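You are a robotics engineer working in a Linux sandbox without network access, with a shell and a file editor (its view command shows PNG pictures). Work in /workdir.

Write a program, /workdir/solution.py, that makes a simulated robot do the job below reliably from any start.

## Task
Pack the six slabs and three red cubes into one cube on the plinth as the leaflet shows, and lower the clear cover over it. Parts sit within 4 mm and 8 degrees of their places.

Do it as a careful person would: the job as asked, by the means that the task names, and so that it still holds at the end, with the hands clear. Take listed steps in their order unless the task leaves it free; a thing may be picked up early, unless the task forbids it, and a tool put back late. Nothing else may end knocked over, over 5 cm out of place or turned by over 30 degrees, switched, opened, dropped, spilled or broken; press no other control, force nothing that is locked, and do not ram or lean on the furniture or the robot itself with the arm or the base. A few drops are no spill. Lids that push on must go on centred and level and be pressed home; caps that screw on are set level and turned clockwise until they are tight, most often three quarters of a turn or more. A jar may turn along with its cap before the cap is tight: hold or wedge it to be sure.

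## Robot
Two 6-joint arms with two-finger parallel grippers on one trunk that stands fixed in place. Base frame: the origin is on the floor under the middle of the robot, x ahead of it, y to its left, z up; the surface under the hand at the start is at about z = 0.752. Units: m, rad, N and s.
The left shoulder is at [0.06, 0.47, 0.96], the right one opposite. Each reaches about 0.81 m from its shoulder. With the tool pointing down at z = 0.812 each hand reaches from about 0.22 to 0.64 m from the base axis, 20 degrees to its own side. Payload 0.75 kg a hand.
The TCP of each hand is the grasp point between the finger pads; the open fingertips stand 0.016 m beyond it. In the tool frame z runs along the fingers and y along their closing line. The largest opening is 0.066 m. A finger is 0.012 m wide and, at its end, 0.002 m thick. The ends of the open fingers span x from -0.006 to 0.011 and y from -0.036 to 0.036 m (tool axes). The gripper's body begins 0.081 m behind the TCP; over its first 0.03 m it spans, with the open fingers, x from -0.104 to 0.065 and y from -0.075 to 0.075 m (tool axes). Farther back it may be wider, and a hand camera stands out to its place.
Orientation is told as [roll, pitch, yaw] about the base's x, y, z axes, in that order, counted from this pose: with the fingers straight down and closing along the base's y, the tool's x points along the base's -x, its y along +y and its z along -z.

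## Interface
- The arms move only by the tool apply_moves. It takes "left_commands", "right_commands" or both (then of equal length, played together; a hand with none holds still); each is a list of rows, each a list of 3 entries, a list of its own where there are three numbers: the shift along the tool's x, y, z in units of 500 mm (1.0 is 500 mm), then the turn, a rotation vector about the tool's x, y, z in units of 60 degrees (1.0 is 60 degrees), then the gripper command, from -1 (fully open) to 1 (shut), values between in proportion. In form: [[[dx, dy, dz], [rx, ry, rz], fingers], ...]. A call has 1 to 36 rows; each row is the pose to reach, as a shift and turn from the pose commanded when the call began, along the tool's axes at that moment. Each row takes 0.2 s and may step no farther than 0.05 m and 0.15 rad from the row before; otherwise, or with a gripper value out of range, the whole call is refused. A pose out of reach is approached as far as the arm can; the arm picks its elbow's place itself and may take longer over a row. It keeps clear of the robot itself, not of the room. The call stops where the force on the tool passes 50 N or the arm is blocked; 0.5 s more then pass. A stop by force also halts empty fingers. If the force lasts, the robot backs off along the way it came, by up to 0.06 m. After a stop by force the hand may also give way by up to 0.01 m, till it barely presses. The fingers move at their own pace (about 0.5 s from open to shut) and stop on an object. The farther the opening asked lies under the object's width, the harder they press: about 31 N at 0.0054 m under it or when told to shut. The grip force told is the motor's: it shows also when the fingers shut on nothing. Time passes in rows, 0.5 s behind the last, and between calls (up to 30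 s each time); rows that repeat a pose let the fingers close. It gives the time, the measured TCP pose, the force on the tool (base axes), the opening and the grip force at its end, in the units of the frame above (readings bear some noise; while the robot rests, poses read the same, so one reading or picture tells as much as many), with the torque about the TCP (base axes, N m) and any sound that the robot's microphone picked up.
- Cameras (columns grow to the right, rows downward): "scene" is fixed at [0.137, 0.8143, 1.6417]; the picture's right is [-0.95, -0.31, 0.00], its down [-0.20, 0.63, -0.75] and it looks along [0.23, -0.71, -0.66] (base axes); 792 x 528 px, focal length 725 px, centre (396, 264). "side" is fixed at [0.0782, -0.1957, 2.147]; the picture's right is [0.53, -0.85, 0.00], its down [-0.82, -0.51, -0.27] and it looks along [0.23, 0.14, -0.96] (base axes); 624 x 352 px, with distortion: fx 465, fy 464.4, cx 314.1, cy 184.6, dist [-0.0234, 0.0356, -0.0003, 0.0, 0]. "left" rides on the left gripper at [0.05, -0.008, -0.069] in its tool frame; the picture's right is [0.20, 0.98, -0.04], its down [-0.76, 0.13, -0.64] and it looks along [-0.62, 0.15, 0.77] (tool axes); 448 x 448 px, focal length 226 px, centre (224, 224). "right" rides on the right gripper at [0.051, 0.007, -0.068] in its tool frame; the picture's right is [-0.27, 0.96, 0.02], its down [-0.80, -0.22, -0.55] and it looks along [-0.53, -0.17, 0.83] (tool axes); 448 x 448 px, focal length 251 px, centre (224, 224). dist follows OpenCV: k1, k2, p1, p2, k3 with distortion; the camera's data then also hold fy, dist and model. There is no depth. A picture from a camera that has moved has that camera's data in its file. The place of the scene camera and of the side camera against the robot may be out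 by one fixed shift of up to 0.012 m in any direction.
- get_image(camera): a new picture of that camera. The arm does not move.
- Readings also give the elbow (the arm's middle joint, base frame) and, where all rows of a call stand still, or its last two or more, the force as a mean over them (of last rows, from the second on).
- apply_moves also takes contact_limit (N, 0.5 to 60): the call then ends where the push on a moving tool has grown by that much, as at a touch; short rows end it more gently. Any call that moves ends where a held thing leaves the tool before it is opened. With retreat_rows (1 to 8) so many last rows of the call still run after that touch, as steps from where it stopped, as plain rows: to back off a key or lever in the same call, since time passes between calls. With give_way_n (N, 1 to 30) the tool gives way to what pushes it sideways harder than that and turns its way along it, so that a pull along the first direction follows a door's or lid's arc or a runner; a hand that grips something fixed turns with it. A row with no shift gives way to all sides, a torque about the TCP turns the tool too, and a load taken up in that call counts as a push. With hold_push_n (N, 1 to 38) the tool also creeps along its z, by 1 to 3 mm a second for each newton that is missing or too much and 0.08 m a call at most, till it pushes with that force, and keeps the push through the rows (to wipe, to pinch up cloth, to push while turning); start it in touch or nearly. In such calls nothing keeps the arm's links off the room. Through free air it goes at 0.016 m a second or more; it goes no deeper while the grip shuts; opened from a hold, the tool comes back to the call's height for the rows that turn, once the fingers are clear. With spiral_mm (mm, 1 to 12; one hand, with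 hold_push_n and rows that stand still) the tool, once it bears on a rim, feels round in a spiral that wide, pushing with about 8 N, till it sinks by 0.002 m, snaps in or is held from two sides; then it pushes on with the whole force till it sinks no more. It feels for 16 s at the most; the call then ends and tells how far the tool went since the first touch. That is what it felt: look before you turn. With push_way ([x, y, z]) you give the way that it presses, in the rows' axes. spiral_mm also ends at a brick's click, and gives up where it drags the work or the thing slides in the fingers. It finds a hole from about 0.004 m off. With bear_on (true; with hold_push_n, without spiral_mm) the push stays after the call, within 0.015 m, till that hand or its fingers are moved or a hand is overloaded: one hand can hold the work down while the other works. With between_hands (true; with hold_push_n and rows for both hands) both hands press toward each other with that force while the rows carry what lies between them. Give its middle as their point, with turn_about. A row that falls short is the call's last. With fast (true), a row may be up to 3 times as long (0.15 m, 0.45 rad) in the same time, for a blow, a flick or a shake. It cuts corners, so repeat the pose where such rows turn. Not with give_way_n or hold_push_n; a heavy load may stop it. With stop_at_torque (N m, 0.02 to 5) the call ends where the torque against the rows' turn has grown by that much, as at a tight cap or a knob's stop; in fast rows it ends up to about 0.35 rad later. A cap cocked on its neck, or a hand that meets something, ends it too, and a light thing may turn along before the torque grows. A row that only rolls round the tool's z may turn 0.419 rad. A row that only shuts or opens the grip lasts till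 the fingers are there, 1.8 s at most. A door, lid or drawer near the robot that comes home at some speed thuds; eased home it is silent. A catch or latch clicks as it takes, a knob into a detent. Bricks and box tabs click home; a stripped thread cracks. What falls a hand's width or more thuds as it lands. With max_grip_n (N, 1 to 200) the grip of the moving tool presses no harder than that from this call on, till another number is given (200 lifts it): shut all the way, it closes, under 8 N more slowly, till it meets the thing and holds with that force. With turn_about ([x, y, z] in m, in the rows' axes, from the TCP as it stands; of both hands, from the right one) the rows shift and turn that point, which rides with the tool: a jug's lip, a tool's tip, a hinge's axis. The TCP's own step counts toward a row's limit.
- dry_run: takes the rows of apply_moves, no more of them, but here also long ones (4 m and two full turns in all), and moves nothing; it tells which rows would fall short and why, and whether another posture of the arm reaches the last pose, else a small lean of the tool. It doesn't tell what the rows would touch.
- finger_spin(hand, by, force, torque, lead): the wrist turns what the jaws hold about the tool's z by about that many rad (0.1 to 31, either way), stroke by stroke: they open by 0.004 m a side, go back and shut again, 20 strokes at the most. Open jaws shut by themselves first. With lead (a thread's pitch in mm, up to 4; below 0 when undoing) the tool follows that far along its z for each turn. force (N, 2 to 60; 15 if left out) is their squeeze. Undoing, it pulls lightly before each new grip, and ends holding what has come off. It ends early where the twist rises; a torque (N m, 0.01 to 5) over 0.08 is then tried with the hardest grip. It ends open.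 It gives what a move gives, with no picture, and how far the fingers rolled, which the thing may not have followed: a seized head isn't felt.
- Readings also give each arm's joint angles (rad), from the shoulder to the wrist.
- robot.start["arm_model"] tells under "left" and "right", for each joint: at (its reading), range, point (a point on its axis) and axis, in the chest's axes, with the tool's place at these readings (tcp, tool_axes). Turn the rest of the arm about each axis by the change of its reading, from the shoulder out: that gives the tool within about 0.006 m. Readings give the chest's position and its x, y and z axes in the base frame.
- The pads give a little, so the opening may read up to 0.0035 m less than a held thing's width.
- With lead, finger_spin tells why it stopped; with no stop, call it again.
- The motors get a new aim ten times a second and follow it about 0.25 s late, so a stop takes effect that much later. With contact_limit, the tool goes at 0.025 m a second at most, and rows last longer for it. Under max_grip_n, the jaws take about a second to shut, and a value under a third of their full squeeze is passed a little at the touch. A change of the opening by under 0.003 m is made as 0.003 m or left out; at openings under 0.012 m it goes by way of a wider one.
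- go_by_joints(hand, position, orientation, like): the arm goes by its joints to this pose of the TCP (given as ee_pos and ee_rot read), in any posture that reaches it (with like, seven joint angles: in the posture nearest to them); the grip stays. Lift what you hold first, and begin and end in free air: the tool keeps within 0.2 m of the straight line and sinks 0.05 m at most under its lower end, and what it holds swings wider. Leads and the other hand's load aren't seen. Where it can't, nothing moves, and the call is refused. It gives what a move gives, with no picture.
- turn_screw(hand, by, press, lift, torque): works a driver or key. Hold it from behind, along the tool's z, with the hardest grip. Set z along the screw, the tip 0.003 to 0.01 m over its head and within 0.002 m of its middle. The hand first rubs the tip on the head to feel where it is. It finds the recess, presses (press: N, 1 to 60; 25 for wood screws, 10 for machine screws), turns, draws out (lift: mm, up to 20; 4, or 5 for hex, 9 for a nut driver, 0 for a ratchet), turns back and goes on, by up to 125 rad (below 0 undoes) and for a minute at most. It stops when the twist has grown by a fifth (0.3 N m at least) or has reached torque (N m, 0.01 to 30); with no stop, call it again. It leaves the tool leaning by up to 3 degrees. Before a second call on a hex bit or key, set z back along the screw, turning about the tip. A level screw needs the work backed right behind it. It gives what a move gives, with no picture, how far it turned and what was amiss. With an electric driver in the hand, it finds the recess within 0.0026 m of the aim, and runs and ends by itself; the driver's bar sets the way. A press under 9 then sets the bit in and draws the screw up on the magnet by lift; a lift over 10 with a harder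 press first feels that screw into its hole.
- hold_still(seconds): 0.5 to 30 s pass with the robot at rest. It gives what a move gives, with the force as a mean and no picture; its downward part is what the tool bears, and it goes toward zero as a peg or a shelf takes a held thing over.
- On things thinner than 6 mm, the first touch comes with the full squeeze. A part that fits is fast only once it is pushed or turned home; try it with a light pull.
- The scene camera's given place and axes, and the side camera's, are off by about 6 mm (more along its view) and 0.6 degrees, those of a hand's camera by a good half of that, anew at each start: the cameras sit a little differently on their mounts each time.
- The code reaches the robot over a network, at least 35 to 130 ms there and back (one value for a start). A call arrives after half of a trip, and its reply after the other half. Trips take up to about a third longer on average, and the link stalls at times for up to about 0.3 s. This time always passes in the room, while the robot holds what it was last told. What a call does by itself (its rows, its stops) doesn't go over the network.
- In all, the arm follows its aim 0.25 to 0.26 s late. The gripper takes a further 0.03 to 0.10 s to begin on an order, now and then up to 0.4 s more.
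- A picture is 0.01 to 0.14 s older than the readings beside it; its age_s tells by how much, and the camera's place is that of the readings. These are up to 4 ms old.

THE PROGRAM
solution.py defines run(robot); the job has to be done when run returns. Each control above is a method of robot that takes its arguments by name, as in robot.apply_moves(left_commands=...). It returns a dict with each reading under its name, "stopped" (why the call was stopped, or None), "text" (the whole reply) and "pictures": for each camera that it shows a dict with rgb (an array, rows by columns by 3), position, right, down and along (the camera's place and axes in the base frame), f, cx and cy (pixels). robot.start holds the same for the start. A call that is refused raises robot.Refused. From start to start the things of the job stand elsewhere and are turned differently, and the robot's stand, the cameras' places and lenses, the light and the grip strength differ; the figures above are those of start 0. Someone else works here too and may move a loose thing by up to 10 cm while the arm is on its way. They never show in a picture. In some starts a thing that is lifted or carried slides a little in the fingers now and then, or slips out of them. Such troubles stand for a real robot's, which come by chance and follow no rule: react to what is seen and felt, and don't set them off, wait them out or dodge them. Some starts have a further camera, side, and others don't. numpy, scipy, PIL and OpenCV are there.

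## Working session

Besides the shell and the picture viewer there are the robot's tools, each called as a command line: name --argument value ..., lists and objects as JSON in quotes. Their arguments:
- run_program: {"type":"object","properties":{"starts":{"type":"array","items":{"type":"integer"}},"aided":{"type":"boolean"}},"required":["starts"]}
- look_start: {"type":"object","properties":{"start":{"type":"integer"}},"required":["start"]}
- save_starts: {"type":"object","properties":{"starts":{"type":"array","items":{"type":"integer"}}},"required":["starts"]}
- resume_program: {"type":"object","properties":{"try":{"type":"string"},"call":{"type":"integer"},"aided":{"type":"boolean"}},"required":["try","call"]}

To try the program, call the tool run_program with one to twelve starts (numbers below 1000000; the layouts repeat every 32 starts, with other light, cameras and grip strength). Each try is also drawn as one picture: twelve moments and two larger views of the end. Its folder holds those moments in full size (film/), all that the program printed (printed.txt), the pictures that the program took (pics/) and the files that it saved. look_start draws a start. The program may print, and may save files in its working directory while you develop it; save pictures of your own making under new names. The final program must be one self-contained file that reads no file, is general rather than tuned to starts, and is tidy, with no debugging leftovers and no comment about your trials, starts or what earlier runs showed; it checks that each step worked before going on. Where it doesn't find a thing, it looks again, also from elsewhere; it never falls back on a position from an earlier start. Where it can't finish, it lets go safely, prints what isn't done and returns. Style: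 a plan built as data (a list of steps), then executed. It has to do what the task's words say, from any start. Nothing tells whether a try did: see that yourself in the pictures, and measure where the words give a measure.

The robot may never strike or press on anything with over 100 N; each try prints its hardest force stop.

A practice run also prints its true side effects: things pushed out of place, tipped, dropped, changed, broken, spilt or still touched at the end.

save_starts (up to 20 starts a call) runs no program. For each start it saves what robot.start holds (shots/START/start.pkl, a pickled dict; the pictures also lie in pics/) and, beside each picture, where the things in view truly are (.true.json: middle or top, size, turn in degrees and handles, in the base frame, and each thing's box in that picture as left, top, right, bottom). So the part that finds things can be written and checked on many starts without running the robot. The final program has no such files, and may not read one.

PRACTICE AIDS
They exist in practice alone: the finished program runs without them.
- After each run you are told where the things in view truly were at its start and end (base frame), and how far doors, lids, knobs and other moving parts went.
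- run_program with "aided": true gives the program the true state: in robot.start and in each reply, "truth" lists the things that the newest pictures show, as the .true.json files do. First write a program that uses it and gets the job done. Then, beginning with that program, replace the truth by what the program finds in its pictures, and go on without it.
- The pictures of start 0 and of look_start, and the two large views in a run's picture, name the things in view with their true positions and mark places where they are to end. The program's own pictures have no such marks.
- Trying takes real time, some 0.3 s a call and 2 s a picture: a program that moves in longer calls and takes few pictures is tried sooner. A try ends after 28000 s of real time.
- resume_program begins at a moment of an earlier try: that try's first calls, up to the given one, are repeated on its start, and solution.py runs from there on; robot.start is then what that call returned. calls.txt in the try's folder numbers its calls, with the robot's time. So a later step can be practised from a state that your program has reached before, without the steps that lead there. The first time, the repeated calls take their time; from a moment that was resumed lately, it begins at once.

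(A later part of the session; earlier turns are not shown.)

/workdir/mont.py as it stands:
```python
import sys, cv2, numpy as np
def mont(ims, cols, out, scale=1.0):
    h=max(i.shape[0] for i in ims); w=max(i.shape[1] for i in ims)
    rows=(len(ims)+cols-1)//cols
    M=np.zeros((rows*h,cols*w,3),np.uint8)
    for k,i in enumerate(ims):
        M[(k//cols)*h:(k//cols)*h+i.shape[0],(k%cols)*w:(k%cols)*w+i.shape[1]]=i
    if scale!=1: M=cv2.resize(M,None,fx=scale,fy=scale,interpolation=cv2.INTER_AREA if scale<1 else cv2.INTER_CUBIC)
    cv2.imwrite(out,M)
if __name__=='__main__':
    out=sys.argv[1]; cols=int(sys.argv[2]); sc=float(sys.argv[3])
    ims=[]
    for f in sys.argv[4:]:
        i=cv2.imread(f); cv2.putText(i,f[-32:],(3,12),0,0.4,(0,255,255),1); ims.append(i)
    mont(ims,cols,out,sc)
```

```bash
cd /workdir && cat src/c_vision.py
```

```text
# ------------------------------------------------------------------------------------ vision

# For each contrast bit, the mix of the logarithms of red, green and blue that shows it.
MIXES = np.float32([(0.2, 0.2, 0.2), (-0.2, -0.2, -0.2), (1, -0.9, 0), (-0.6, 1.1, -0.4),
                    (-0.6, 0.1, 0.6), (0, 0.7, -0.6)])
HALF_SURE = 0.025
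DIRECTIONS = 12
CREASE = 0.25
SIGHT = 0.35

# How a thing moves against the tool as the fingers shut on it, and as it slides between them.
GRASP = np.diag([0.5 * MM, 1 * MM, 0.5 * MM, 1.2 * DEG, 0.5 * DEG, 1.5 * DEG]) ** 2
SLIP = np.diag([0.7 * MM, 0.1 * MM, 0.7 * MM, 0.2 * DEG, 1.2 * DEG, 0.2 * DEG]) ** 2

# Limits of hue (degrees), saturation and brightness for the upper face of each kind of thing.
COLOURS = {"red": ((-25, 0.25, 0.38), (30, 1, 1)), "green": ((62, 0.12, 0.3), (165, 1, 1)),
           "blue": ((185, 0.15, 0.36), (240, 1, 1)), "cream": ((0, 0, 0.55), (105, 0.56, 1)),
           "plinth": ((-3, 0.27, 0.25), (48, 0.8, 1)), "cover": ((-3, 0.24, 0.38), (48, 0.9, 1)),
           "board": ((230, 0.04, 0.12), (372, 0.38, 0.8))}
BROWNER = 9  # by so many degrees of hue a wooden cube differs from a red one, at least

# What a new find must reach: the share of its edges in sight, the share of those that the picture
# bears out, the number of such edges, and the share of its upper face that has its colour.
PROOF = {"board": (0.5, 0.8, 8, 0.45), "plinth": (0.75, 0.8, 6, 0.6), "cover": (0.7, 0.8, 6, 0.8),
         "block": (0.8, 0.87, 4, 0.8)}

Samples = namedtuple("Samples", "points normals contrast weight owner edge")
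Match = namedtuple("Match", "share found edges")
UNSEEN = Match(0, 0, 0)


def pooled(matches):
    shares, found, edges = np.transpose(matches)
    return Match(shares.max(), np.average(found, weights=shares + 1e-9), edges.sum())


def edge_sight(form, size, eyes):
    """For eyes in a shape's frame and each edge: how surely it shows, its normal, its bevel's shift.

    The normal stands on the plane through the eye and the edge, toward the edge's first face. An
    outline shows surely; a crease between two faces shows only if they are lit differently.
    """
    edges = form.edges
    along = unit(edges.end - edges.start)
    rays = (edges.start + edges.end) / 2 * size - eyes[..., None, :]
    normals = unit(np.cross(along, rays))
    first, second = (normals * edges.wing).sum(-1), (normals * edges.other).sum(-1)
    outline = first * second > 0
    crease = ((rays * (edges.wing + edges.other)).sum(-1) > 0) & (along[:, 2] == 0)
    shows = np.maximum(outline, CREASE * crease) * (abs(second) * edges.depth > 0.018 * norm(rays, axis=-1))
    outer = np.where((abs(first) < abs(second))[..., None], edges.wing, edges.other)
    offsets = np.where(outline[..., None], outer, (edges.wing + edges.other) / 2)
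    return shows, normals * np.sign(first)[..., None], offsets * edges.bevel[:, None]


class View:
    """One picture of a hand camera."""

    def __init__(self, picture, hand):
        self.hand, self.camera = hand, hand.camera
        self.focal, self.centre = picture["f"], np.array([picture["cx"], picture["cy"]]) - 0.5
        self.colours = cv2.GaussianBlur(np.float32(picture["rgb"]), (0, 0), 0.7)
        self.logs = np.log(self.colours + 20)
        self.hsv = cv2.cvtColor(cv2.GaussianBlur(self.colours / 255, (0, 0), 1), cv2.COLOR_RGB2HSV)
        slopes = np.array([[cv2.Sobel(self.logs @ mix, -1, *order) / 8 for order in ((1, 0), (0, 1))]
                           for mix in MIXES])
        steepness = norm(slopes, axis=1, keepdims=True)
        self.slopes = slopes * steepness / (steepness ** 2 + HALF_SURE ** 2)
        self.maps = {}
        fingers = [carry(hand.tool.place(), finger_points(hand.opening, side, (0, 0.065)))
                   for side in (-1, 1)]
        self.free = 1 - self.paint(fingers, 5)

    def eye(self):
        return self.camera.place()[:3, 3]

    def project(self, points):
        local = carry(inverse(self.camera.place()), points)
        return local[..., :2] * self.focal / np.maximum(local[..., 2:], 0.005) + self.centre

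    def land(self, pixels, height):
        """Where the rays through pixels meet a level plane; flat and long rays are left out."""
        rays = np.c_[pixels - self.centre, np.full(len(pixels), self.focal)]
        rays = unit(rays) @ self.camera.place()[:3, :3].T
        drop = self.eye()[2] - height
        rays = rays[-rays[:, 2] > max(0.55, drop / SIGHT)]
        return self.eye() - rays * drop / rays[:, 2:]

    def paint(self, hulls, margin):
        """A mask of the convex hulls of these sets of points."""
        mask = np.zeros(self.logs.shape[:2], np.float32)
        for points in hulls:
            cv2.fillConvexPoly(mask, cv2.convexHull(np.int32(self.project(points).round())), 1)
        return cv2.dilate(mask, np.ones((2 * margin + 1,) * 2))

    def coloured(self, kind):
        low, high = np.float32(COLOURS[kind])
        return ((self.hsv - low) % 360 < high - low + 0.01).all(2) * self.free

    @staticmethod
    def read(image, pixels):
        """The image's values at an array of places; 0 outside."""
        places = np.float32(pixels).reshape(-1, 2)
        padded = np.resize(places, (len(places) // 1024 + 1, 1024, 2))
        values = cv2.remap(image, padded, None, cv2.INTER_LINEAR).reshape((-1,) + image.shape[2:])
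        return values[:len(places)].reshape(pixels.shape[:-1] + image.shape[2:])

    def edge_map(self, contrast, direction, blur):
        """How much each pixel's neighbourhood looks like an edge of this kind."""
        if (contrast, direction) not in self.maps:
            angle = np.float32(2 * np.pi * direction / DIRECTIONS)
            rise = np.max([slope[0] * np.cos(angle) + slope[1] * np.sin(angle)
                           for slope, bit in zip(self.slopes, CONTRAST_BITS) if contrast & bit], 0)
            rise = np.square(np.square(np.maximum(rise, 0))) * (1 if contrast == DARK else self.free)
            self.maps[contrast, direction] = np.uint8(255 * rise)
        if (contrast, direction, blur) not in self.maps:
            self.maps[contrast, direction, blur] = cv2.GaussianBlur(self.maps[contrast, direction], (0, 0), blur)
        return self.maps[contrast, direction, blur]

    def likeness(self, points, normals, contrast, blur):
        """For each edge, how well the picture agrees with it at each of its points."""
        across = normals @ self.camera.place()[:3, :2]
        turns = np.arctan2(across[:, 1], across[:, 0]) / (2 * np.pi)
        keys = contrast * DIRECTIONS + np.int32(np.round(turns * DIRECTIONS)) % DIRECTIONS
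        pixels, scores = self.project(points), np.zeros(points.shape[:2])
        for key in np.unique(keys):
            scores[keys == key] = self.read(self.edge_map(*divmod(key, DIRECTIONS), blur), pixels[keys == key])
        return scores

    def measure(self, samples, reach):
        """For each sample: how many pixels off its edge lies, how sure that is, pixels per metre."""
        camera = self.camera.place()
        across = samples.normals @ camera[:3, :2]
        gain = self.focal / norm(across, axis=1) / carry(inverse(camera), samples.points)[:, 2]
        across = unit(across)[:, None]
        steps = np.arange(-reach - 1, reach + 1.1, 0.5)
        line = self.project(samples.points)[:, None] + across * steps[:, None]
        along = across[..., ::-1] * (1, -1)
        profile = np.mean([self.read(self.colours, line + along * k) for k in (-1.5, 0, 1.5)], 0)
        rise = np.log((profile[:, 3:-1] + 20) / (profile[:, 1:-3] + 20))
        rise = np.maximum(rise @ MIXES.T * (samples.contrast[:, None, None] & CONTRAST_BITS > 0), 0).max(2)
        steep = norm(profile[:, 2:] - profile[:, :-2], axis=2)
        before, peak, after = steep[:, :-2], steep[:, 1:-1], steep[:, 2:]
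        rise = rise * ((peak >= before) & (peak > after) & (peak > 2))
        places = steps[2:-2] + 0.25 * (after - before) / np.maximum(2 * peak - before - after, 1e-3)
        best = np.arange(len(rise)), (rise * np.exp(-(steps[2:-2] / reach) ** 2)).argmax(1)
        sure = rise[best] ** 4 / (rise[best] ** 4 + HALF_SURE ** 4)
        return np.clip(places[best], -reach, reach), sure, gain


class Scene:
    """The things of the job, as the hand cameras have seen them."""

    def __init__(self, belief):
        self.belief, self.random = belief, np.random.default_rng(0)
        self.sought = None
        self.table = Frame(belief, None, pose(TABLE_GUESS * Z), spread(0, 8, 0, 0))
        self.size = Value(belief, np.ones(3), np.full((3, 3), 0.04 ** 2))
        board_size = Value(belief, np.ones(3), np.diag([0.05, 0.05, 0]) ** 2)
        self.bodies = [Body(kind, self.table, FORMS[kind][0], board_size if kind == "board" else self.size)
                       for kind, count in KIT.items() for _ in range(count)]
        self.plinth, self.cover = (body for body in self.bodies if body.kind in ("plinth", "cover"))

    def known(self, *kinds):
        return [body for body in self.bodies if body.known and (body.kind in kinds or not kinds)]

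    def riders(self, carrier):
        return [body for body in self.known() if body.parent is carrier]

    def sample(self, view, bodies):
        """Points on the edges of these bodies that nothing hides, and each body's share in sight."""
        eye, parts = view.eye(), []
        for owner, body in enumerate(bodies):
            place, size, edges = body.place(), body.size.value, body.shape.edges
            shows, normals, offsets = edge_sight(body.shape, size, carry(inverse(place), eye))
            starts, ends = (carry(place, points * size + offsets) for points in edges[:2])
            lengths = norm(unit(starts - eye) - unit(ends - eye), axis=1) * view.focal
            counts = np.minimum(np.int32(lengths / 4), 30) * (shows > 0)
            edge = np.repeat(np.arange(len(counts)), counts)
            part = (np.arange(len(edge)) - (np.cumsum(counts) - counts)[edge] + 1) / (counts[edge] + 1)
            weight = shows[edge] if body.parent is view.hand.tool and body.kind in HUES else np.ones(len(edge))
            parts.append(Samples(starts[edge] + (ends - starts)[edge] * part[:, None],
                                 normals[edge] @ place[:3, :3].T, edges.contrast[edge] | DARK * (weight < 1),
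                                 weight, np.full(len(edge), owner), 100 * owner + edge))
        points, _, contrast, _, owner, _ = columns = list(map(np.concatenate, zip(*parts)))
        pixels = view.project(points)
        shown = (abs(pixels - view.centre) < view.centre - 6).all(1)
        shown &= (contrast == DARK) | (view.read(view.free, pixels) > 0.99) & ~self.hidden(eye, points, bodies, owner)
        total = np.maximum(np.bincount(owner, minlength=len(bodies)), 1)
        return (Samples(*(column[shown] for column in columns)),
                np.bincount(owner[shown], minlength=len(bodies)) / total)

    def hidden(self, eye, points, bodies, owner):
        """Which of the points lie behind their own body's main solid, or behind or just past another body."""
        hidden, lengths = np.zeros(len(points), bool), norm(points - eye, axis=1)
        for index, body in enumerate(bodies + [other for other in self.known() if other not in bodies]):
            inward, own = inverse(body.place()), owner == index
            origin, rays = carry(inward, eye), (points - eye) @ inward[:3, :3].T + 1e-12
            growth, last = np.where(own, -0.8, 1)[:, None] * MM, 1 - np.where(own, 1.5, 7) * MM / lengths
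            for rank, (middle, half) in enumerate(body.shape.solids * body.size.value):
                near, far = ((middle - origin + sign * np.sign(rays) * (half + growth)) / rays for sign in (-1, 1))
                hidden |= (near.max(1) < np.minimum(far.min(1), last)) & (far.min(1) > 0) & (~own | (rank == 0))
        return hidden

    def leverage(self, view, bodies, samples):
        """How each sample moves against the camera with each entry of the filter's state."""
        slopes, camera = np.zeros(samples.points.shape + (len(self.belief.cov),)), view.camera.motion()
        for owner, body in enumerate(bodies):
            own, place, motion = samples.owner == owner, body.place(), body.motion() - camera
            points = samples.points[own]
            growth = place[:3, :3] * (carry(inverse(place), points) / body.size.value)[:, None]
            slopes[own] = (motion[:3] + np.cross(points[:, None], np.eye(3)) @ motion[3:]
                           + growth @ body.size.rows())
        return slopes

    def align(self, view, bodies, cov):
        """Moves the belief, within a covariance, to where the bodies' edges suit the picture best.

        Random trials are drawn along the directions that show most, then narrowed to the best.
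        """
        change, (variances, axes) = np.zeros(len(cov)), np.linalg.eigh(cov)
        basis = axes * np.sqrt(np.maximum(variances, 0))
        for _ in range(9):
            samples = self.sample(view, bodies)[0]
            samples = Samples(*(column[::len(column) // 300 + 1] for column in samples))
            if len(samples.points) < 10:
                break
            slopes = self.leverage(view, bodies, samples)
            gain = view.focal / norm(samples.points - view.eye(), axis=1) / np.sqrt(len(slopes))
            _, sizes, modes = np.linalg.svd(np.einsum("n,ni,nij->nj", gain, samples.normals, slopes) @ basis, False)
            if norm(sizes) < 0.8:
                break
            basis = basis @ modes[:9].T
            trials = self.random.standard_normal((9, 700))
            points = samples.points[:, None] + (slopes @ basis @ trials).transpose(0, 2, 1)
            blur = 6 if norm(sizes) > 7 else 3 if norm(sizes) > 2.5 else 1.2
            scores = samples.weight @ view.likeness(points, samples.normals, samples.contrast, blur)
            best = trials[:, np.argsort(-scores)[:25]]
            self.belief.correct(basis @ best.mean(1))
            change += basis @ best.mean(1)
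            basis = basis @ np.linalg.cholesky(np.cov(best) + 0.1 * np.eye(9))
        return change

    def match(self, view, bodies, cov=None):
        """Fits the belief to the bodies' edges in a view and tells how well each was found."""
        before = self.belief.state()
        change = self.align(view, bodies, before[1] if cov is None else cov)
        for reach in (5, 4, 3, 2.5, 2.5):
            samples, shares = self.sample(view, bodies)
            if len(samples.points) < 8:
                self.belief.restore(before)
                return [UNSEEN] * len(bodies)
            misses, sure, gain = view.measure(samples, reach)
            rows = np.einsum("n,ni,nij->nj", gain, samples.normals, self.leverage(view, bodies, samples))
            left, variances = misses, 0.4 + 0.1 * np.bincount(samples.edge)[samples.edge]
            for _ in range(3):
                weights = sure / (1 + (2.5 * left / reach) ** 2) ** 2 / variances
                target, after = self.belief.solve(rows, misses + rows @ change, weights)
                left = misses - rows @ (target - change)
            self.belief.correct(target - change)
            change = target
        self.belief.cov = after
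        hits, matches = sure * (abs(left) < 1.5), [UNSEEN] * len(bodies)
        for owner, share in enumerate(shares):
            own = samples.owner == owner
            if own.sum() >= 8:
                edges = sum(hits[samples.edge == edge].mean() > 0.5 for edge in set(samples.edge[own]))
                matches[owner] = Match(share, np.average(hits[own], weights=samples.weight[own]), edges)
        return matches

    @staticmethod
    def top_pixels(view, body, places, count):
        """For each pose of a body, a grid of pixels on its upper face; for the cover, on its knob."""
        middle, half = body.shape.solids[0] * (0.7, 0.7, 1) if body.kind == "cover" else (0, body.shape.half)
        probes = (grid(*[np.linspace(-0.65, 0.65, count)] * 2, (1,)) * half + middle) * body.size.value
        return view.project(probes @ places[:, :3, :3].transpose(0, 2, 1) + places[:, None, :3, 3])

    def plausible(self, view, body):
        """Whether a body's upper face has its colour, and a block's is plain and borne by something."""
        pixels, = self.top_pixels(view, body, body.place()[None], 9)
        lowest = carry(body.place(), body.corners())[:, 2].min() - self.table.place()[2, 3]
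        trace("plausible", body, view.read(view.coloured(body.kind), pixels).mean(), np.ptp(view.read(view.logs, pixels), axis=0).max(), lowest)
        return (view.read(view.coloured(body.kind), pixels).mean() >= PROOF.get(body.kind, PROOF["block"])[3]
                and (body.kind not in HUES or np.ptp(view.read(view.logs, pixels), axis=0).max() < 0.42)
                and (-8 * MM < lowest < 24 * MM or self.over_plinth(body.place()[:2, 3]))
                and (body.kind != "red" or self.hue(view, body) < self.reddest(view.hand) + BROWNER))

    def hue(self, view, body):
        pixels, = self.top_pixels(view, body, body.place()[None], 5)
        return np.median((view.read(view.hsv, pixels.round())[:, 0] + 180) % 360 - 180)

    def reddest(self, hand):
        """The least hue that one of the red cubes has for this hand's camera."""
        return min((np.median(body.hues[hand]) for body in self.known("red") if hand in body.hues), default=np.inf)

    def weed_out(self, view, seen):
        """Forgets a cube that was taken for red but is browner than the others."""
        cubes = [body for body, match in seen.items()
                 if body.kind == "red" and body.parent is self.table and match.share > 0.9]
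        for body in cubes:
            body.hues.setdefault(view.hand, []).append(self.hue(view, body))
        for body in cubes:
            body.known = np.median(body.hues[view.hand]) < self.reddest(view.hand) + BROWNER
            trace("weed", body)

    def over_plinth(self, spots):
        return self.plinth.known & (norm(spots - self.plinth.place()[:2, 3], axis=-1) < 0.08)

    def guesses(self, view, body):
        """Likely shapes and poses of a body in a view, from its colour and its edges.

        A body that is sought may lie on another face, or higher up on the plinth.
        """
        taken = view.paint([carry(other.place(), other.corners()) for other in self.known()
                            if other.kind == body.kind or other.kind in HUES], 0)
        mask = cv2.erode(view.coloured(body.kind) * (1 - taken), np.ones((5, 5)))
        pixels, size, found = np.argwhere(mask[::2, ::2])[:, ::-1] * 2.0, body.size.value, []
        levels = [0] if body.kind in FLAT else np.array([9, 23, 45, 68]) * MM
        stances = list(itertools.product(FORMS[body.kind], levels))
        for body.shape, level in stances if body.kind == self.sought else stances[:1]:
            middle = self.table.place()[2, 3] + level + body.half()[2]
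            spots = view.land(pixels, middle + body.shape.solids.sum(1)[:, 2].max() * size[2])[:, :2]
            within = ((spots > WORK_AREA[0]) & (spots < WORK_AREA[1])).all(1)
            spots = spots[within & (self.over_plinth(spots) | (level == levels[0]))]
            if len(spots):
                found += self.best_poses(view, body, spots, middle)
        found = [guess[1:] for guess in sorted(found, key=lambda guess: -guess[0]) if guess[0] > 0]
        return found[:14 if body.kind == self.sought else 6]

    def best_poses(self, view, body, spots, height):
        """The few level poses near these spots that suit a view best: score, shape and pose."""
        form, size = body.shape, body.size.value
        step, span = 2.5 * MM + form.half.max() / 30, (90 if form.half[0] == form.half[1] else 180) * DEG
        spots = np.unique(np.round(spots / step), axis=0) * step
        yaws = heading_of(body.place()[:3, 0]) + np.arange(-span / 2, span / 2, 1.2 * step / form.half.max())
        places = np.tile([pose(height * Z, rotation(yaw * Z)) for yaw in yaws], (len(spots), 1, 1))
        places[:, :2, 3] = np.repeat(spots, len(yaws), 0)
        fills = view.read(view.coloured(body.kind), self.top_pixels(view, body, places, 4)).mean(1)
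        keep = np.argsort(-fills)[:8000]
        places, fills, turns = places[keep], fills[keep], yaws[keep % len(yaws)]
        middles, back = places[:, :3, 3], places[:, :3, :3].transpose(0, 2, 1)
        shows, normals, _ = edge_sight(form, size, (back @ (view.eye() - middles)[..., None])[..., 0])
        index, edge = np.nonzero(shows)
        points = np.linspace(form.edges.start, form.edges.end, 9, axis=1)[:, 1::2] * size
        likeness = view.likeness(points[edge] @ back[index] + middles[index, None], (normals @ back)[index, edge],
                                 form.edges.contrast[edge], 6 if body.kind == "board" else 3)
        scores = np.bincount(index, likeness.sum(1)) * fills
        for _ in range(5):
            best = scores.argmax()
            yield scores[best], form, places[best]
            near = norm(middles - middles[best], axis=1) < 0.5 * form.half.max()
            scores[near & (np.cos((turns - turns[best]) * 2 * np.pi / span) > 0.5)] = 0

    def find(self, view, body):
        """Looks for a body whose place is not known. Of a mere glimpse, the place is kept as a hint."""
        body.attach(self.table)
        body.freedom, flat = body.full_freedom, body.kind in FLAT
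        before, hint, results = self.belief.state(), body.value, []
        anywhere = spread(100, 0.6, 0.1, 60) if flat else spread(100, 6, 6, 60)
        near = spread(5, 0.1, 0.1, 3) if flat else spread(2, 3, 6, 6)
        for body.shape, place in self.guesses(view, body):
            body.reset(inverse(self.table.place()) @ place, anywhere)
            match, = self.match(view, [body], body.widened(near) + body.size.widened(body.size.cov()))
            trace("find", view, body, match)
            if np.all(np.array(match) >= PROOF.get(body.kind, PROOF["block"])[:3]):
                if self.plausible(view, body):
                    results.append((match, body.shape, self.belief.state()))
            elif match.found > 0.95 and match.share > 0.4:
                hint = pose(body.value[:3, 3], hint[:3, :3])
            self.belief.restore(before)
        if not results:
            body.value = hint
            return None
        match, body.shape, state = max(results, key=lambda result: result[0].found + 0.3 * result[0].share)
        self.belief.restore(state)
        body.known, body.seen_from, body.missed, body.hues = True, [], 0, {}
        return match

    def track(self, view):
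        """Follows the known bodies that are not held, looks for the others, and returns those seen."""
        standing = [body for body in self.known() if body.parent is not view.hand.tool]
        for body in standing:
            body.loosen(body.wander(0.1))
        before, seen = self.belief.state(), dict.fromkeys(standing)
        while seen:
            matches = self.match(view, list(seen))
            trace("track", view, seen, matches)
            seen = {body: match for body, match in zip(seen, matches) if match.found > 0.55}
            if len(seen) == sum(match.share > 0 for match in matches):
                break
            self.belief.restore(before)
        for body in sorted(standing, key=lambda body: -body.half()[0]):
            if match := self.regain(view, body, seen):
                seen[body] = match
        for kind in KIT:
            for body in self.bodies:
                if body.kind == kind and not body.known:
                    if not (match := self.find(view, body)):
                        break
                    seen[body] = match
        for body, match in seen.items():
            if match.share > 0.4 and match.found > 0.72:
                body.missed = 0
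                if all(norm(eye - view.eye()) > 0.025 for eye in body.seen_from):
                    body.seen_from.append(view.eye())
        self.weed_out(view, seen)
        return seen

    def regain(self, view, body, seen):
        """Looks round about for a body, with all that it bears, if too little of it was found."""
        sight, group = view.eye() - body.place()[:3, 3], [body] + self.riders(body)
        if body.parent is self.plinth and (self.riders(view.hand.tool) or not self.plinth.known or self.plinth.missed
                                           or self.cover.parent is self.plinth and body is not self.cover):
            return None
        shares = self.sample(view, group)[1]
        first = pooled([seen.get(other, UNSEEN)._replace(share=share) for other, share in zip(group, shares)])
        if first.found > 0.75 or first.share < 0.3 or norm(sight) > SIGHT or unit(sight)[2] < 0.55:
            return None
        before, results = self.belief.state(), []
        for amount in [3, 7] + [25] * 4 * (len(group) > 1 and not first.found):
            body.loosen(body.wander(amount))
            match = pooled(self.match(view, group))
            if match.found > max(0.72, first.found + 0.08) and match.edges >= 3 + 6 * (amount > 7):
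                results.append((match.found - 0.012 * min(amount, 10), match, self.belief.state()))
            self.belief.restore(before)
        if not results:
            body.missed += not first.found and first.share > 0.6
            trace("again", view, body, first, first.found)
            return None
        _, match, state = max(results, key=lambda result: result[0])
        trace("again", view, body, match, first.found)
        self.belief.restore(state)
        return match

    def fit_held(self, views, body):
        """Fits a held body to views with different backgrounds; tells how much of it was found.

        It is taken to have slid or turned in the fingers only if that suits the views much better.
        """
        before, gripped, results = self.belief.state(), body.value, []
        slips = (0, 0), (0, 2.5), (3, 2), (5, 1), (7, 1.5), (10, 1.5), (13, 1.5)
        for (slide, amount), order in itertools.product(slips, itertools.permutations(views)):
            body.correct(np.r_[-slide * MM * body.ground()[2, :3], 0, 0, 0])
            body.loosen(amount ** 2 * SLIP)
            found = np.mean([self.match(view, [body])[0].found for view in order[-1:] + order][1:])
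            doubt = 0.07 * bool(amount) + 0.02 * norm(twist(gripped, body.value)[[0, 4]] / (MM, DEG))
            results.append((found - doubt, found, self.belief.state()))
            self.belief.restore(before)
        _, found, state = max(results, key=lambda result: result[0])
        self.belief.restore(state)
        trace("hold", body.kind, "%.2f>%.2f" % (results[0][1], found), twist(gripped, body.value) / np.repeat([MM, DEG], 3))
        return found

    def clearance(self, points, ignore=()):
        """How far points are from the nearest known body; the least over the last axis."""
        least = box_distance(points - ROBOT_PLATE[0], ROBOT_PLATE[1])
        for body in self.known():
            if body not in ignore:
                local = carry(inverse(body.place()), points)
                for middle, half in body.shape.solids * body.size.value:
                    least = np.minimum(least, box_distance(local - middle, half))
                if body.kind == "cover":
                    least = np.minimum(least, box_distance(local, body.half()))
        return least.min(-1)
```

```bash
cd /workdir && cat src/a_geometry.py && cat dev/build.sh dev/final.sh dev/ends.sh && cat dev/t_end.py && cat dev/t_ret.py
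```

```text
"""Packs the block cube on its plinth as the leaflet shows and lowers the cover over it.

The hand cameras follow the edges of all things of the job, and one Kalman filter holds their
poses together with the errors of the arms. The plinth is drawn into easy reach of both hands,
packed step by step, covered and pushed back. Each step is looked at before the next begins.
"""
import itertools
from collections import namedtuple

import cv2
import numpy as np
from scipy.linalg import block_diag
from scipy.spatial.transform import Rotation

MM = 0.001
DEG = np.pi / 180
X, Y, Z = np.eye(3)
FINGERS_DOWN = np.diag([-1.0, 1.0, -1.0])
inverse = np.linalg.inv
norm = np.linalg.norm


class Setback(Exception):
    """A move did not have the wanted result; the step may be tried again."""


# ---------------------------------------------------------------------------------- geometry

def rotation(vector):
    return cv2.Rodrigues(np.asarray(vector, float))[0]


def pose(position=(0, 0, 0), axes=np.eye(3)):
    matrix = np.eye(4)
    matrix[:3, :3], matrix[:3, 3] = axes, position
    return matrix


def carry(matrix, points):
    """Points given in a pose's own frame, in the frame that the pose is given in."""
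    return np.asarray(points) @ matrix[:3, :3].T + matrix[:3, 3]


def moved(matrix, shift=(0, 0, 0), turn=(0, 0, 0)):
    """The pose shifted, and turned about its own origin."""
    return pose(matrix[:3, 3] + shift, rotation(turn) @ matrix[:3, :3])


def twist(start, end):
    """The shift and the turn, six numbers, that lead from one pose to another."""
    turn = Rotation.from_matrix(end[:3, :3] @ start[:3, :3].T).as_rotvec()
    return np.r_[end[:3, 3] - start[:3, 3], turn]


def unit(vectors):
    return vectors / np.maximum(norm(vectors, axis=-1, keepdims=True), 1e-12)


def heading_of(vector):
    return np.arctan2(vector[1], vector[0])


def grid(*values):
    return np.stack(np.meshgrid(*values, indexing="ij"), -1).reshape(-1, len(values))


def box_distance(points, half):
    """Signed distance of points from a box about the origin."""
    beyond = np.abs(points) - half
    return norm(np.maximum(beyond, 0), axis=-1) + np.minimum(beyond.max(-1), 0)


# ------------------------------------------------------------------------------------ shapes
# The kit's proportions; its true size is one common factor, which is measured.

CELL = 24 * MM
PLAY = 0.2 * MM
PLINTH_HALF, PLINTH_HEIGHT = 55 * MM, 24 * MM
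RECESS_HALF, RIM_HEIGHT = 36.4 * MM, 4 * MM
COVER_HALF, COVER_HEIGHT, COVER_TRIM = 41.6 * MM, 75.2 * MM, 4 * MM
KNOB_RADIUS, KNOB_TOP = 11.8 * MM, 101.2 * MM
BOARD_HALF, BOARD_BORDER = np.array([85, 98, 5.4]) * MM, 5 * MM
FINGERTIP, PAD_MIDDLE, PAD_HALF, WIDEST = 15.5 * MM, 3.7 * MM, 5 * MM, 66 * MM
FLARE = {-1: 0.35, 1: 0.22}  # how a finger widens behind its tip, toward the tool's -x and +x

LIGHT, DARK, RED, GREEN, BLUE, GOLD = CONTRAST_BITS = 1 << np.arange(6)
HUES = {"red": RED, "green": GREEN, "blue": BLUE, "cream": GOLD}

# An edge joins two faces, which leave it along "wing" and "other". "contrast" holds the ways in
# which its first face may stand out. A faint edge counts only while its second face, which is
# "depth" wide, is seen broadly enough to part it from the next edge.
Edge = namedtuple("Edge", "start end wing other contrast bevel depth", defaults=(0, 1e3))
Shape = namedtuple("Shape", "edges solids half")


def shape(edges, solids, half):
    return Shape(Edge(*map(np.array, zip(*edges))), np.reshape(solids, (-1, 2, 3)), np.array(half))


def box_between(corner, opposite):
    """A box as its middle and its half sizes."""
    return (corner + opposite) / 2, abs(corner - opposite) / 2


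def sides(half):
    """For each side of a rectangle: its outward direction and its two ends."""
    for out, along in ((X, Y), (Y, X), (-X, Y), (-Y, X)):
        yield out, (out - along) * half, (out + along) * half


def block_shape(colour, cells):
    half = np.array(cells) * CELL / 2 - PLAY * (X + Y)
    bright, up, bevel = HUES[colour] | LIGHT, half * Z, 0.5 * MM
    edges = []
    for out, a, b in sides(half):
        edges.append(Edge(a + up, b + up, -out, -Z, bright, bevel))
        edges.append(Edge(a - up, b - up, -out, Z, bright | DARK, bevel, 2 * half[2]))
    for corner in grid((-1, 1), (-1, 1), (0,)):
        edges.append(Edge(corner * half - up, corner * half + up, -corner * X, -corner * Y,
                          bright | DARK, bevel))
    return shape(edges, [(np.zeros(3), half)], half)


def plinth_shape():
    half = np.array([PLINTH_HALF, PLINTH_HALF, PLINTH_HEIGHT / 2])
    top, floor, bevel = half * Z, (half[2] - RIM_HEIGHT) * Z, 0.7 * MM
    edges, solids = [], [(-RIM_HEIGHT / 2 * Z, half - RIM_HEIGHT / 2 * Z)]
    for (out, a, b), (_, c, d) in zip(sides(PLINTH_HALF), sides(RECESS_HALF)):
        edges.append(Edge(a + top, b + top, -out, -Z, LIGHT, bevel))
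        edges.append(Edge(c + top, d + top, out, -Z, LIGHT | DARK | RED | GREEN, bevel))
        solids.append(box_between(a + top, d + floor))
    return shape(edges, solids, half)


def board_shape():
    top, edges = BOARD_HALF * Z, []
    for (out, a, b), (_, c, d) in zip(sides(BOARD_HALF), sides(BOARD_HALF - BOARD_BORDER)):
        edges.append(Edge(a + top, b + top, -out, -Z, LIGHT, 0.7 * MM))
        edges.append(Edge(c + top, d + top, out, out, LIGHT))
    return shape(edges, [(np.zeros(3), BOARD_HALF)], BOARD_HALF)


def cover_shape():
    """The gold trim round the top and the foot. The walls mirror so much that they hide things."""
    half = np.array([COVER_HALF, COVER_HALF, COVER_HEIGHT / 2])
    knob = np.array([KNOB_RADIUS, KNOB_RADIUS, (KNOB_TOP - COVER_HEIGHT) / 2])
    top, foot = half * Z, (COVER_TRIM - half[2]) * Z
    edges, solids = [], [(top + knob * Z, knob)]
    for level, inset, wing, other in ((top, 0, -1, -Z), (top, COVER_TRIM, 1, -Z),
                                      (foot, -0.6 * MM, -1, -Z), (foot, 1.4 * MM, 1, Z)):
        for out, a, b in sides(COVER_HALF - inset):
            edges.append(Edge(a + level, b + level, wing * out, other, GOLD | LIGHT))
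    solids += [box_between(a + top, b - top - 3 * MM * out) for out, a, b in sides(COVER_HALF)]
    return shape(edges, solids, half)


def finger_shape(opening):
    """The straight edges near the fingertips, in the tool's frame."""
    ends = np.array([(-0.9, 0, 16), (-14.8, 3.75, -24), (0, 0, 15.1), (8, 0, 15.1),
                     (8.8, 1, 16), (14.4, 13.5, -12)]) * MM
    edges = []
    for side in (-1, 1):
        a, b, c, d, e, f = ends * (1, side, 1) + (side * opening / 2 - 0.5 * MM) * Y
        edges += [Edge(a, b, X, X, DARK), Edge(c, d, -Z, -Z, DARK), Edge(e, f, -X, -X, DARK)]
    return shape(edges, [], np.zeros(3))


def finger_points(opening, side, depths):
    """Points on the surface of one finger, at these distances behind its tip."""
    across, out, depth = grid((-1, -0.5, 0, 0.5, 1), (0, 1), depths).T
    half_width = PAD_HALF + np.where(across > 0, FLARE[1], FLARE[-1]) * depth
    thickness = 1.5 * MM + 0.45 * depth
    return np.c_[PAD_MIDDLE + across * half_width, side * (opening / 2 + out * thickness),
                 FINGERTIP - depth]


STANDING, LYING = (2, 1, 2), (2, 2, 1)
FORMS = {"board": [board_shape()], "plinth": [plinth_shape()], "cover": [cover_shape()],
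         "red": [block_shape("red", (1, 1, 1))],
         "green": [block_shape("green", STANDING), block_shape("green", LYING)],
         "blue": [block_shape("blue", STANDING), block_shape("blue", LYING)],
         "cream": [block_shape("cream", LYING), block_shape("cream", STANDING)]}
KIT = {"blue": 2, "green": 2, "plinth": 1, "cover": 1, "cream": 2, "red": 3, "board": 2}
FLAT = ("board", "plinth")
TABLE_GUESS = 0.752
ROBOT_PLATE = np.array([(0, 0, 0.7), (0.175, 0.7, 0.139)])
WORK_AREA = np.array([(0.2, -0.5), (0.72, 0.55)])


cd /workdir; cat src/*.py dev/tail.py > solution.py; python3 -m py_compile solution.py && wc -l src/*.py | tail -1
cd /workdir; cat src/*.py | grep -v '^ *trace(' | python3 -c "
import sys,re
s=sys.stdin.read()
s=re.sub(r'\n+(# -{10,})',r'\n\n\n\1',s)
open('solution.py','w').write(s.rstrip()+'\n')"; python3 -m py_compile solution.py && wc -l solution.py; grep -n trace solution.py
# ends.sh PREFIX : per run the setbacks and the last true state
cd /workdir; for r in runs/$1_start*; do echo "$(basename $r) $(grep TRUE $r/trace.txt | tail -1 | python3 -c "
import re,sys,math
l=sys.stdin.read(); m=re.findall(r'([a-z]{2})\[(\S+) (\S+) (\S+)\] y(\S+) t(\S+)',l)
print(len(m),'worst part %.1f'%max(math.hypot(*map(float,a[1:4])) for a in m if a[0]!='co'),'cover',['%.1f'%math.hypot(*map(float,a[1:4])) for a in m if a[0]=='co'],'yaw',max(abs(int(a[4])) for a in m))") $(python3 dev/sum.py $(basename $r) | grep -e SETBACK -e 'Not done' | sed 's/SETBACK: //' | cut -c1-48 | tr '\n' ';')"; done
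from lib import *
import re
def fine(j,T):
    """true offsets of upper parts and cover; origin and yaw from plinth + lower parts"""
    pl=[t for t in T or [] if 'plinth' in t['name']]
    if not pl: return None
    pl=pl[0]; P=j.plinth.place(); yaw=np.degrees(heading_of(P[:3,0])); yaw+=(pl['yaw']-yaw+45)%90-45; E={}
    for t in T:
        kind='cover' if 'cover' in t['name'] else t['name'].split()[0]; d=(np.array(t['centre'])-pl['centre'])@rotation(yaw*DEG*Z)
        if norm(d[:2])<.06 and kind in (*HUES,'cover'):
            i,e=min([(i,d-j.seat(p)[:3,3]) for i,p in enumerate(LEAFLET) if p.colour==kind] or [(9,d)],key=lambda q:norm(q[1])); E[i]=e[:2]*1e3
    if not all(i in E for i in (5,6,7,8)): return None
    o=np.mean([E[i] for i in (0,1,3,4) if i in E]+[np.zeros(2)],0); U=np.array([E[i]-o for i in (5,6,7,8)])
    return U,E[9]-o if 9 in E else None
def bel(j):
    U=[j.occupant(p,*NEARLY) for p in UPPER]
    return np.array([j.misfit(b,j.seat(p))[:2]*1e3 for b,p in zip(U,UPPER) if b]),j.misfit(j.cover,j.cover_seat())[:3]*1e3
if __name__=='__main__':
  np.set_printoptions(precision=1)
  for a in sys.argv[1:]:
    if '_' in a: L,S=load_run(a); j=None; continue
    a=a.split('-')
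    for n in range(int(a[0]),int(a[-1])+1):
        j=restore(L,S.get(n+1,S[n]),j); r=fine(j,S[n]['truth']); U,c=bel(j)
        print(n,'H' if restore(L,S[n],j).held else ' ','bel',U.mean(0),c,'| true',*(() if r is None else (r[0].mean(0),'worst %.1f'%norm(r[0],axis=1).max(),r[1])))
from lib import *
import re
class Stop(Exception): pass
def use(a): raise Stop
for run in sys.argv[1:]:
    L,S=load_run(run); o=restore(L,S[14]).plinth.place(); n=0
    for l in open(f'../runs/{run}/trace.txt'):
        m=re.match(r'\s+#(\d+)',l)
        if m: n=int(m[1])
        if 'STEP push' in l: break
    else: continue
    j=restore(L,S[n]); j.origin=o; j.use=use; j.search=lambda k:1; j.lay_flat(j.cover,j.cover_seat()); out=[]; t=time.time()
    for i in range(10):
        if j.plinth_returned(): break
        TR.clear()
        try: j.return_plinth()
        except Stop:
            _,side,_,sh,turn,h,z=TR[-1]; out.append('%s(%.0f,%.0f)h%.0f/%.0f'%(side[0],*sh[:2],h*1e3,np.degrees(np.arccos(-z[2]/100)))); j.arm=j.arms[side=='right']
            j.plinth.correct(np.r_[sh*MM-.008*unit(sh),0,0,turn*DEG]); out[-1]+='[%.0f]'%(j.sliding_room(np.zeros((1,3)))[0][0]*1e3)
        except Setback as e: out.append(str(e)); break
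    print(run,'yaw %.0f'%((np.degrees(heading_of(o[:3,0]))+45)%90-45),*out,'left %.0f'%(norm(twist(j.plinth.place(),o)[:2])*1e3),'%.1fs'%(time.time()-t))
```

```bash
cd /workdir/dev && export OPENBLAS_NUM_THREADS=1 && cat ed.py t_pushes.py lib.py && ls ../runs | tail -40 | tr '\n' ' ' && python3 t_ret.py $(ls ../runs | grep -e ^016 -e ^015)
```

```text
def sub(path, old, new):
    path='/workdir/'+path; s=open(path).read(); assert s.count(old)==1, (path, s.count(old), old); open(path,'w').write(s.replace(old,new))
def cut(path,a,b,new):
    path='/workdir/'+path; s=open(path).read(); i=s.index(a); j=s.index(b,i); open(path,'w').write(s[:i]+new+s[j:])
G,B,V,A,W,J=['src/'+n+'.py' for n in 'a_geometry b_belief c_vision d_arm e_worker f_job'.split()]
from lib import *
import re
def state(T):
    p=[t for t in T if 'plinth' in t['name']]
    if not p: return None
    p=p[0]; R=rotation(p['yaw']*DEG*Z); c=np.array(p['centre'])
    parts=[t for t in T if t['name'].split()[0] in HUES and ('slab' in t['name'] or t['name']=='red cube') and norm((t['centre']-c)[:2])<.06]
    up=[t for t in parts if t['centre'][2]-c[2]>.0495]; cov=[t for t in T if 'cover' in t['name']]
    if len(up)!=4 or not cov: return None
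    d=np.array([(t['centre']-c)@R for t in up]); k=p['size'][0]/.11; u=.012*k
    return c,p['yaw'],R,(d-np.round(d/u)*u).mean(0),(cov[0]['centre']-c)@R
for run in sys.argv[1:]:
    L,S=load_run(run); n=0; ev=[]
    for l in open(f'../runs/{run}/trace.txt'):
        m=re.match(r'\s+#(\d+)',l)
        if m: n=int(m[1])
        if 'shove' in l and ' cover ' in l: ev.append([n,l.split()[1],0,None,np.array(list(map(float,re.search(r'\[(.*?)\]',l)[1].split())))])
        if ev and ev[-1][3] is None:
            if 'stopped stopped' in l: ev[-1][2]+=1
            if 'SEEN' in l: ev[-1][3]=n
    for a,side,stops,b,sh in ev:
        if b is None: continue
        s0=next((s for s in (state(S[i]['truth'] or []) for i in (a,a-1,a+1,a-2)) if s),None); s1=next((s for s in (state(S[i]['truth'] or []) for i in (b,b-1,b-2)) if s),None)
        if not s0 or not s1: continue
        j=restore(L,S[b-3]); T=j.arm.tool.place(); ang=abs((np.degrees(heading_of(T[:3,1]))-s0[1]+45)%90-45)
        mv=s1[0]-s0[0]; f=unit(sh*(X+Y)); fl=f@s0[2]; sd=np.cross(Z,fl)
        tip=carry(inverse(j.plinth.place())@T,FINGERTIP*Z)[2]-j.plinth.half()[2]
        print(run[2:],'#%d'%a,side[0],'corner' if ang>25 else 'side  ','stops',stops,'tip %.0f'%(tip*1e3),'want %.0f got %.0f/%.0f'%(norm(sh),mv@f*1e3,mv@np.cross(Z,f)*1e3),'yaw %+.0f'%((s1[1]-s0[1]+180)%360-180),'parts %.1f -> %.1f (side %.1f)'%(s0[3]@fl*1e3,s1[3]@fl*1e3,s1[3]@sd*1e3),'cover %.1f/%.1f'%(s1[4]@fl*1e3,s1[4]@sd*1e3))
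import sys,glob,time,pickle,os
sys.path.insert(0,'/workdir'); sys.path.insert(0,'/workdir/exp')
TR=[]
def trace(*a): TR.append(a)
for _f in sorted(glob.glob('/workdir/'+os.environ.get('SRC','src')+'/*.py')): exec(compile(open(_f).read(),_f,'exec'))
from mont import mont
np.set_printoptions(suppress=True,linewidth=220,precision=3)
COL=dict(red=(0,0,255),green=(0,255,0),blue=(255,128,0),cream=(255,0,255),board=(255,255,0),plinth=(0,255,255),cover=(255,255,255),fingers=(0,128,255))
def draw(scene,view,text='',z=2,bodies=None):
    im=cv2.resize(np.uint8(255*(view.colours[...,::-1]/255)**.75),None,fx=z,fy=z,interpolation=cv2.INTER_CUBIC)
    B=scene.known() if bodies is None else bodies
    if B:
        S,_=scene.sample(view,B)
        if len(S.points):
            m,su,_=view.measure(S,2.5)
            for u,o,ok in zip(view.project(S.points),S.owner,(su>.5)&(abs(m)<1.5)):
                cv2.circle(im,tuple(np.int32(((u+.5)*z-.5).round()).tolist()),1,(0,255,0) if ok else (255,0,255),-1)
    cv2.putText(im,text,(3,16),0,.55,(0,255,255),1)
    return im
class Dummy:
    Refused=RuntimeError
    def __init__(s,start): s.start=start
def load_run(run):
    L=pickle.load(open(f'/workdir/runs/{run}/log.pkl','rb')); return L,{s['n']:s for s in L['snaps']}
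def restore(L,s,job=None):
    job=job or Job(Dummy(L['start'])); it=job.belief.items
    job.belief.restore(s['state'])
    for i,p in zip(it,s['parents']):
        if p is not None: i.parent=it[p]
    for b,(k,f) in zip(job.scene.bodies,s['bodies']): b.known=k; b.shape=FORMS[b.kind][f]
    job.scene.sought=s.get('sought')
    for b,l in zip(job.scene.bodies,s.get('free',s.get('level',[]))): b.freedom=(LOOSE,LEVEL,WEDGED)[int(l)]
    for a,(ang,o) in zip(job.arms,s['arms']): a.linkage.angles=ang; a.opening=o
    job.arm=[a for a in job.arms if a.side==s['arm']][0]
    job.held=next((b for b in job.scene.bodies if b.parent is job.arm.tool),None)
    return job
def picture(s): return dict(s['pic'],rgb=cv2.imdecode(s['png'],1))
012_start7 012_start8 013_start11 013_start13 013_start15 013_start3 013_start4 013_start7 014_start32 014_start34 014_start37 014_start38 014_start39 014_start40 014_start41 014_start43 014_start44 014_start45 015_start33 015_start35 015_start36 015_start42 015_start46 015_start47 015_start66 015_start69 015_start71 015_start75 015_start76 015_start77 016_start100 016_start101 016_start102 016_start106 016_start108 016_start109 016_start111 016_start33 016_start76 016_start97 015_start35 yaw 15 l(7,-24)h38/15[15] l(7,-24)h38/15[27] l(47,13)h12/25[17] left 26 0.9s
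015_start36 yaw -22 r(24,-7)h12/25[15] r(9,23)h24/15[20] r(14,34)h24/20[45] l(34,-14)h24/15[33] r(14,34)h24/20[38] left 29 1.3s
015_start42 yaw 42 l(30,-22)h24/15[40] l(19,-17)h38/15[27] left 35 0.6s
015_start46 yaw 36 l(46,31)h12/25[23] left 18 0.2s
015_start47 yaw 23 r(57,22)h12/25[22] r(34,15)h12/25[9] l(10,-23)h38/15[24] l(39,17)h12/25[9] l(10,-23)h38/20[24] l(28,12)h12/25[14] left 34 1.9s
015_start66 yaw -13 r(9,36)h24/20[35] left 35 0.2s
015_start69 yaw -13 l(36,-10)h24/15[20] l(60,-13)h12/25[21] l(60,-13)h12/25[23] left 24 1.3s
015_start71 yaw 22 r(57,21)h12/25[31] r(57,23)h12/25[13] left 31 0.4s
015_start75 yaw 2 r(-4,61)h12/25[46] r(61,2)h12/25[21] l(61,2)h12/25[21] l(61,2)h12/25[24] left 17 0.7s
015_start77 yaw 8 l(8,-36)h24/15[36] r(37,5)h24/15[36] r(60,8)h12/25[36] r(60,8)h12/25[37] left 36 1.5s
016_start100 yaw -22 r(29,-11)h12/25[15] r(9,23)h38/20[18] r(14,34)h24/20[43] l(23,-9)h38/20[36] l(34,-14)h24/20[24] left 37 1.8s
016_start101 yaw -13 r(36,-9)h24/15[18] r(60,-13)h12/25[19] r(60,-13)h12/25[21] left 27 1.3s
016_start102 yaw -21 r(41,-14)h12/25[12] r(9,23)h38/20[13] r(13,35)h24/20[35] r(13,35)h24/20[27] l(23,-9)h38/20[28] left 33 1.5sTraceback (most recent call last):
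  File "/workdir/dev/t_ret.py", line 6, in <module>
    L,S=load_run(run); o=restore(L,S[14]).plinth.place(); n=0
        ~~~~~~~~^^^^^
  File "/workdir/dev/lib.py", line 24, in load_run
    L=pickle.load(open(f'/workdir/runs/{run}/log.pkl','rb')); return L,{s['n']:s for s in L['snaps']}
                  ~~~~^^^^^^^^^^^^^^^^^^^^^^^^^^^^^^^^^^^^^
FileNotFoundError: [Errno 2] No such file or directory: '/workdir/runs/016_start106/log.pkl'
```

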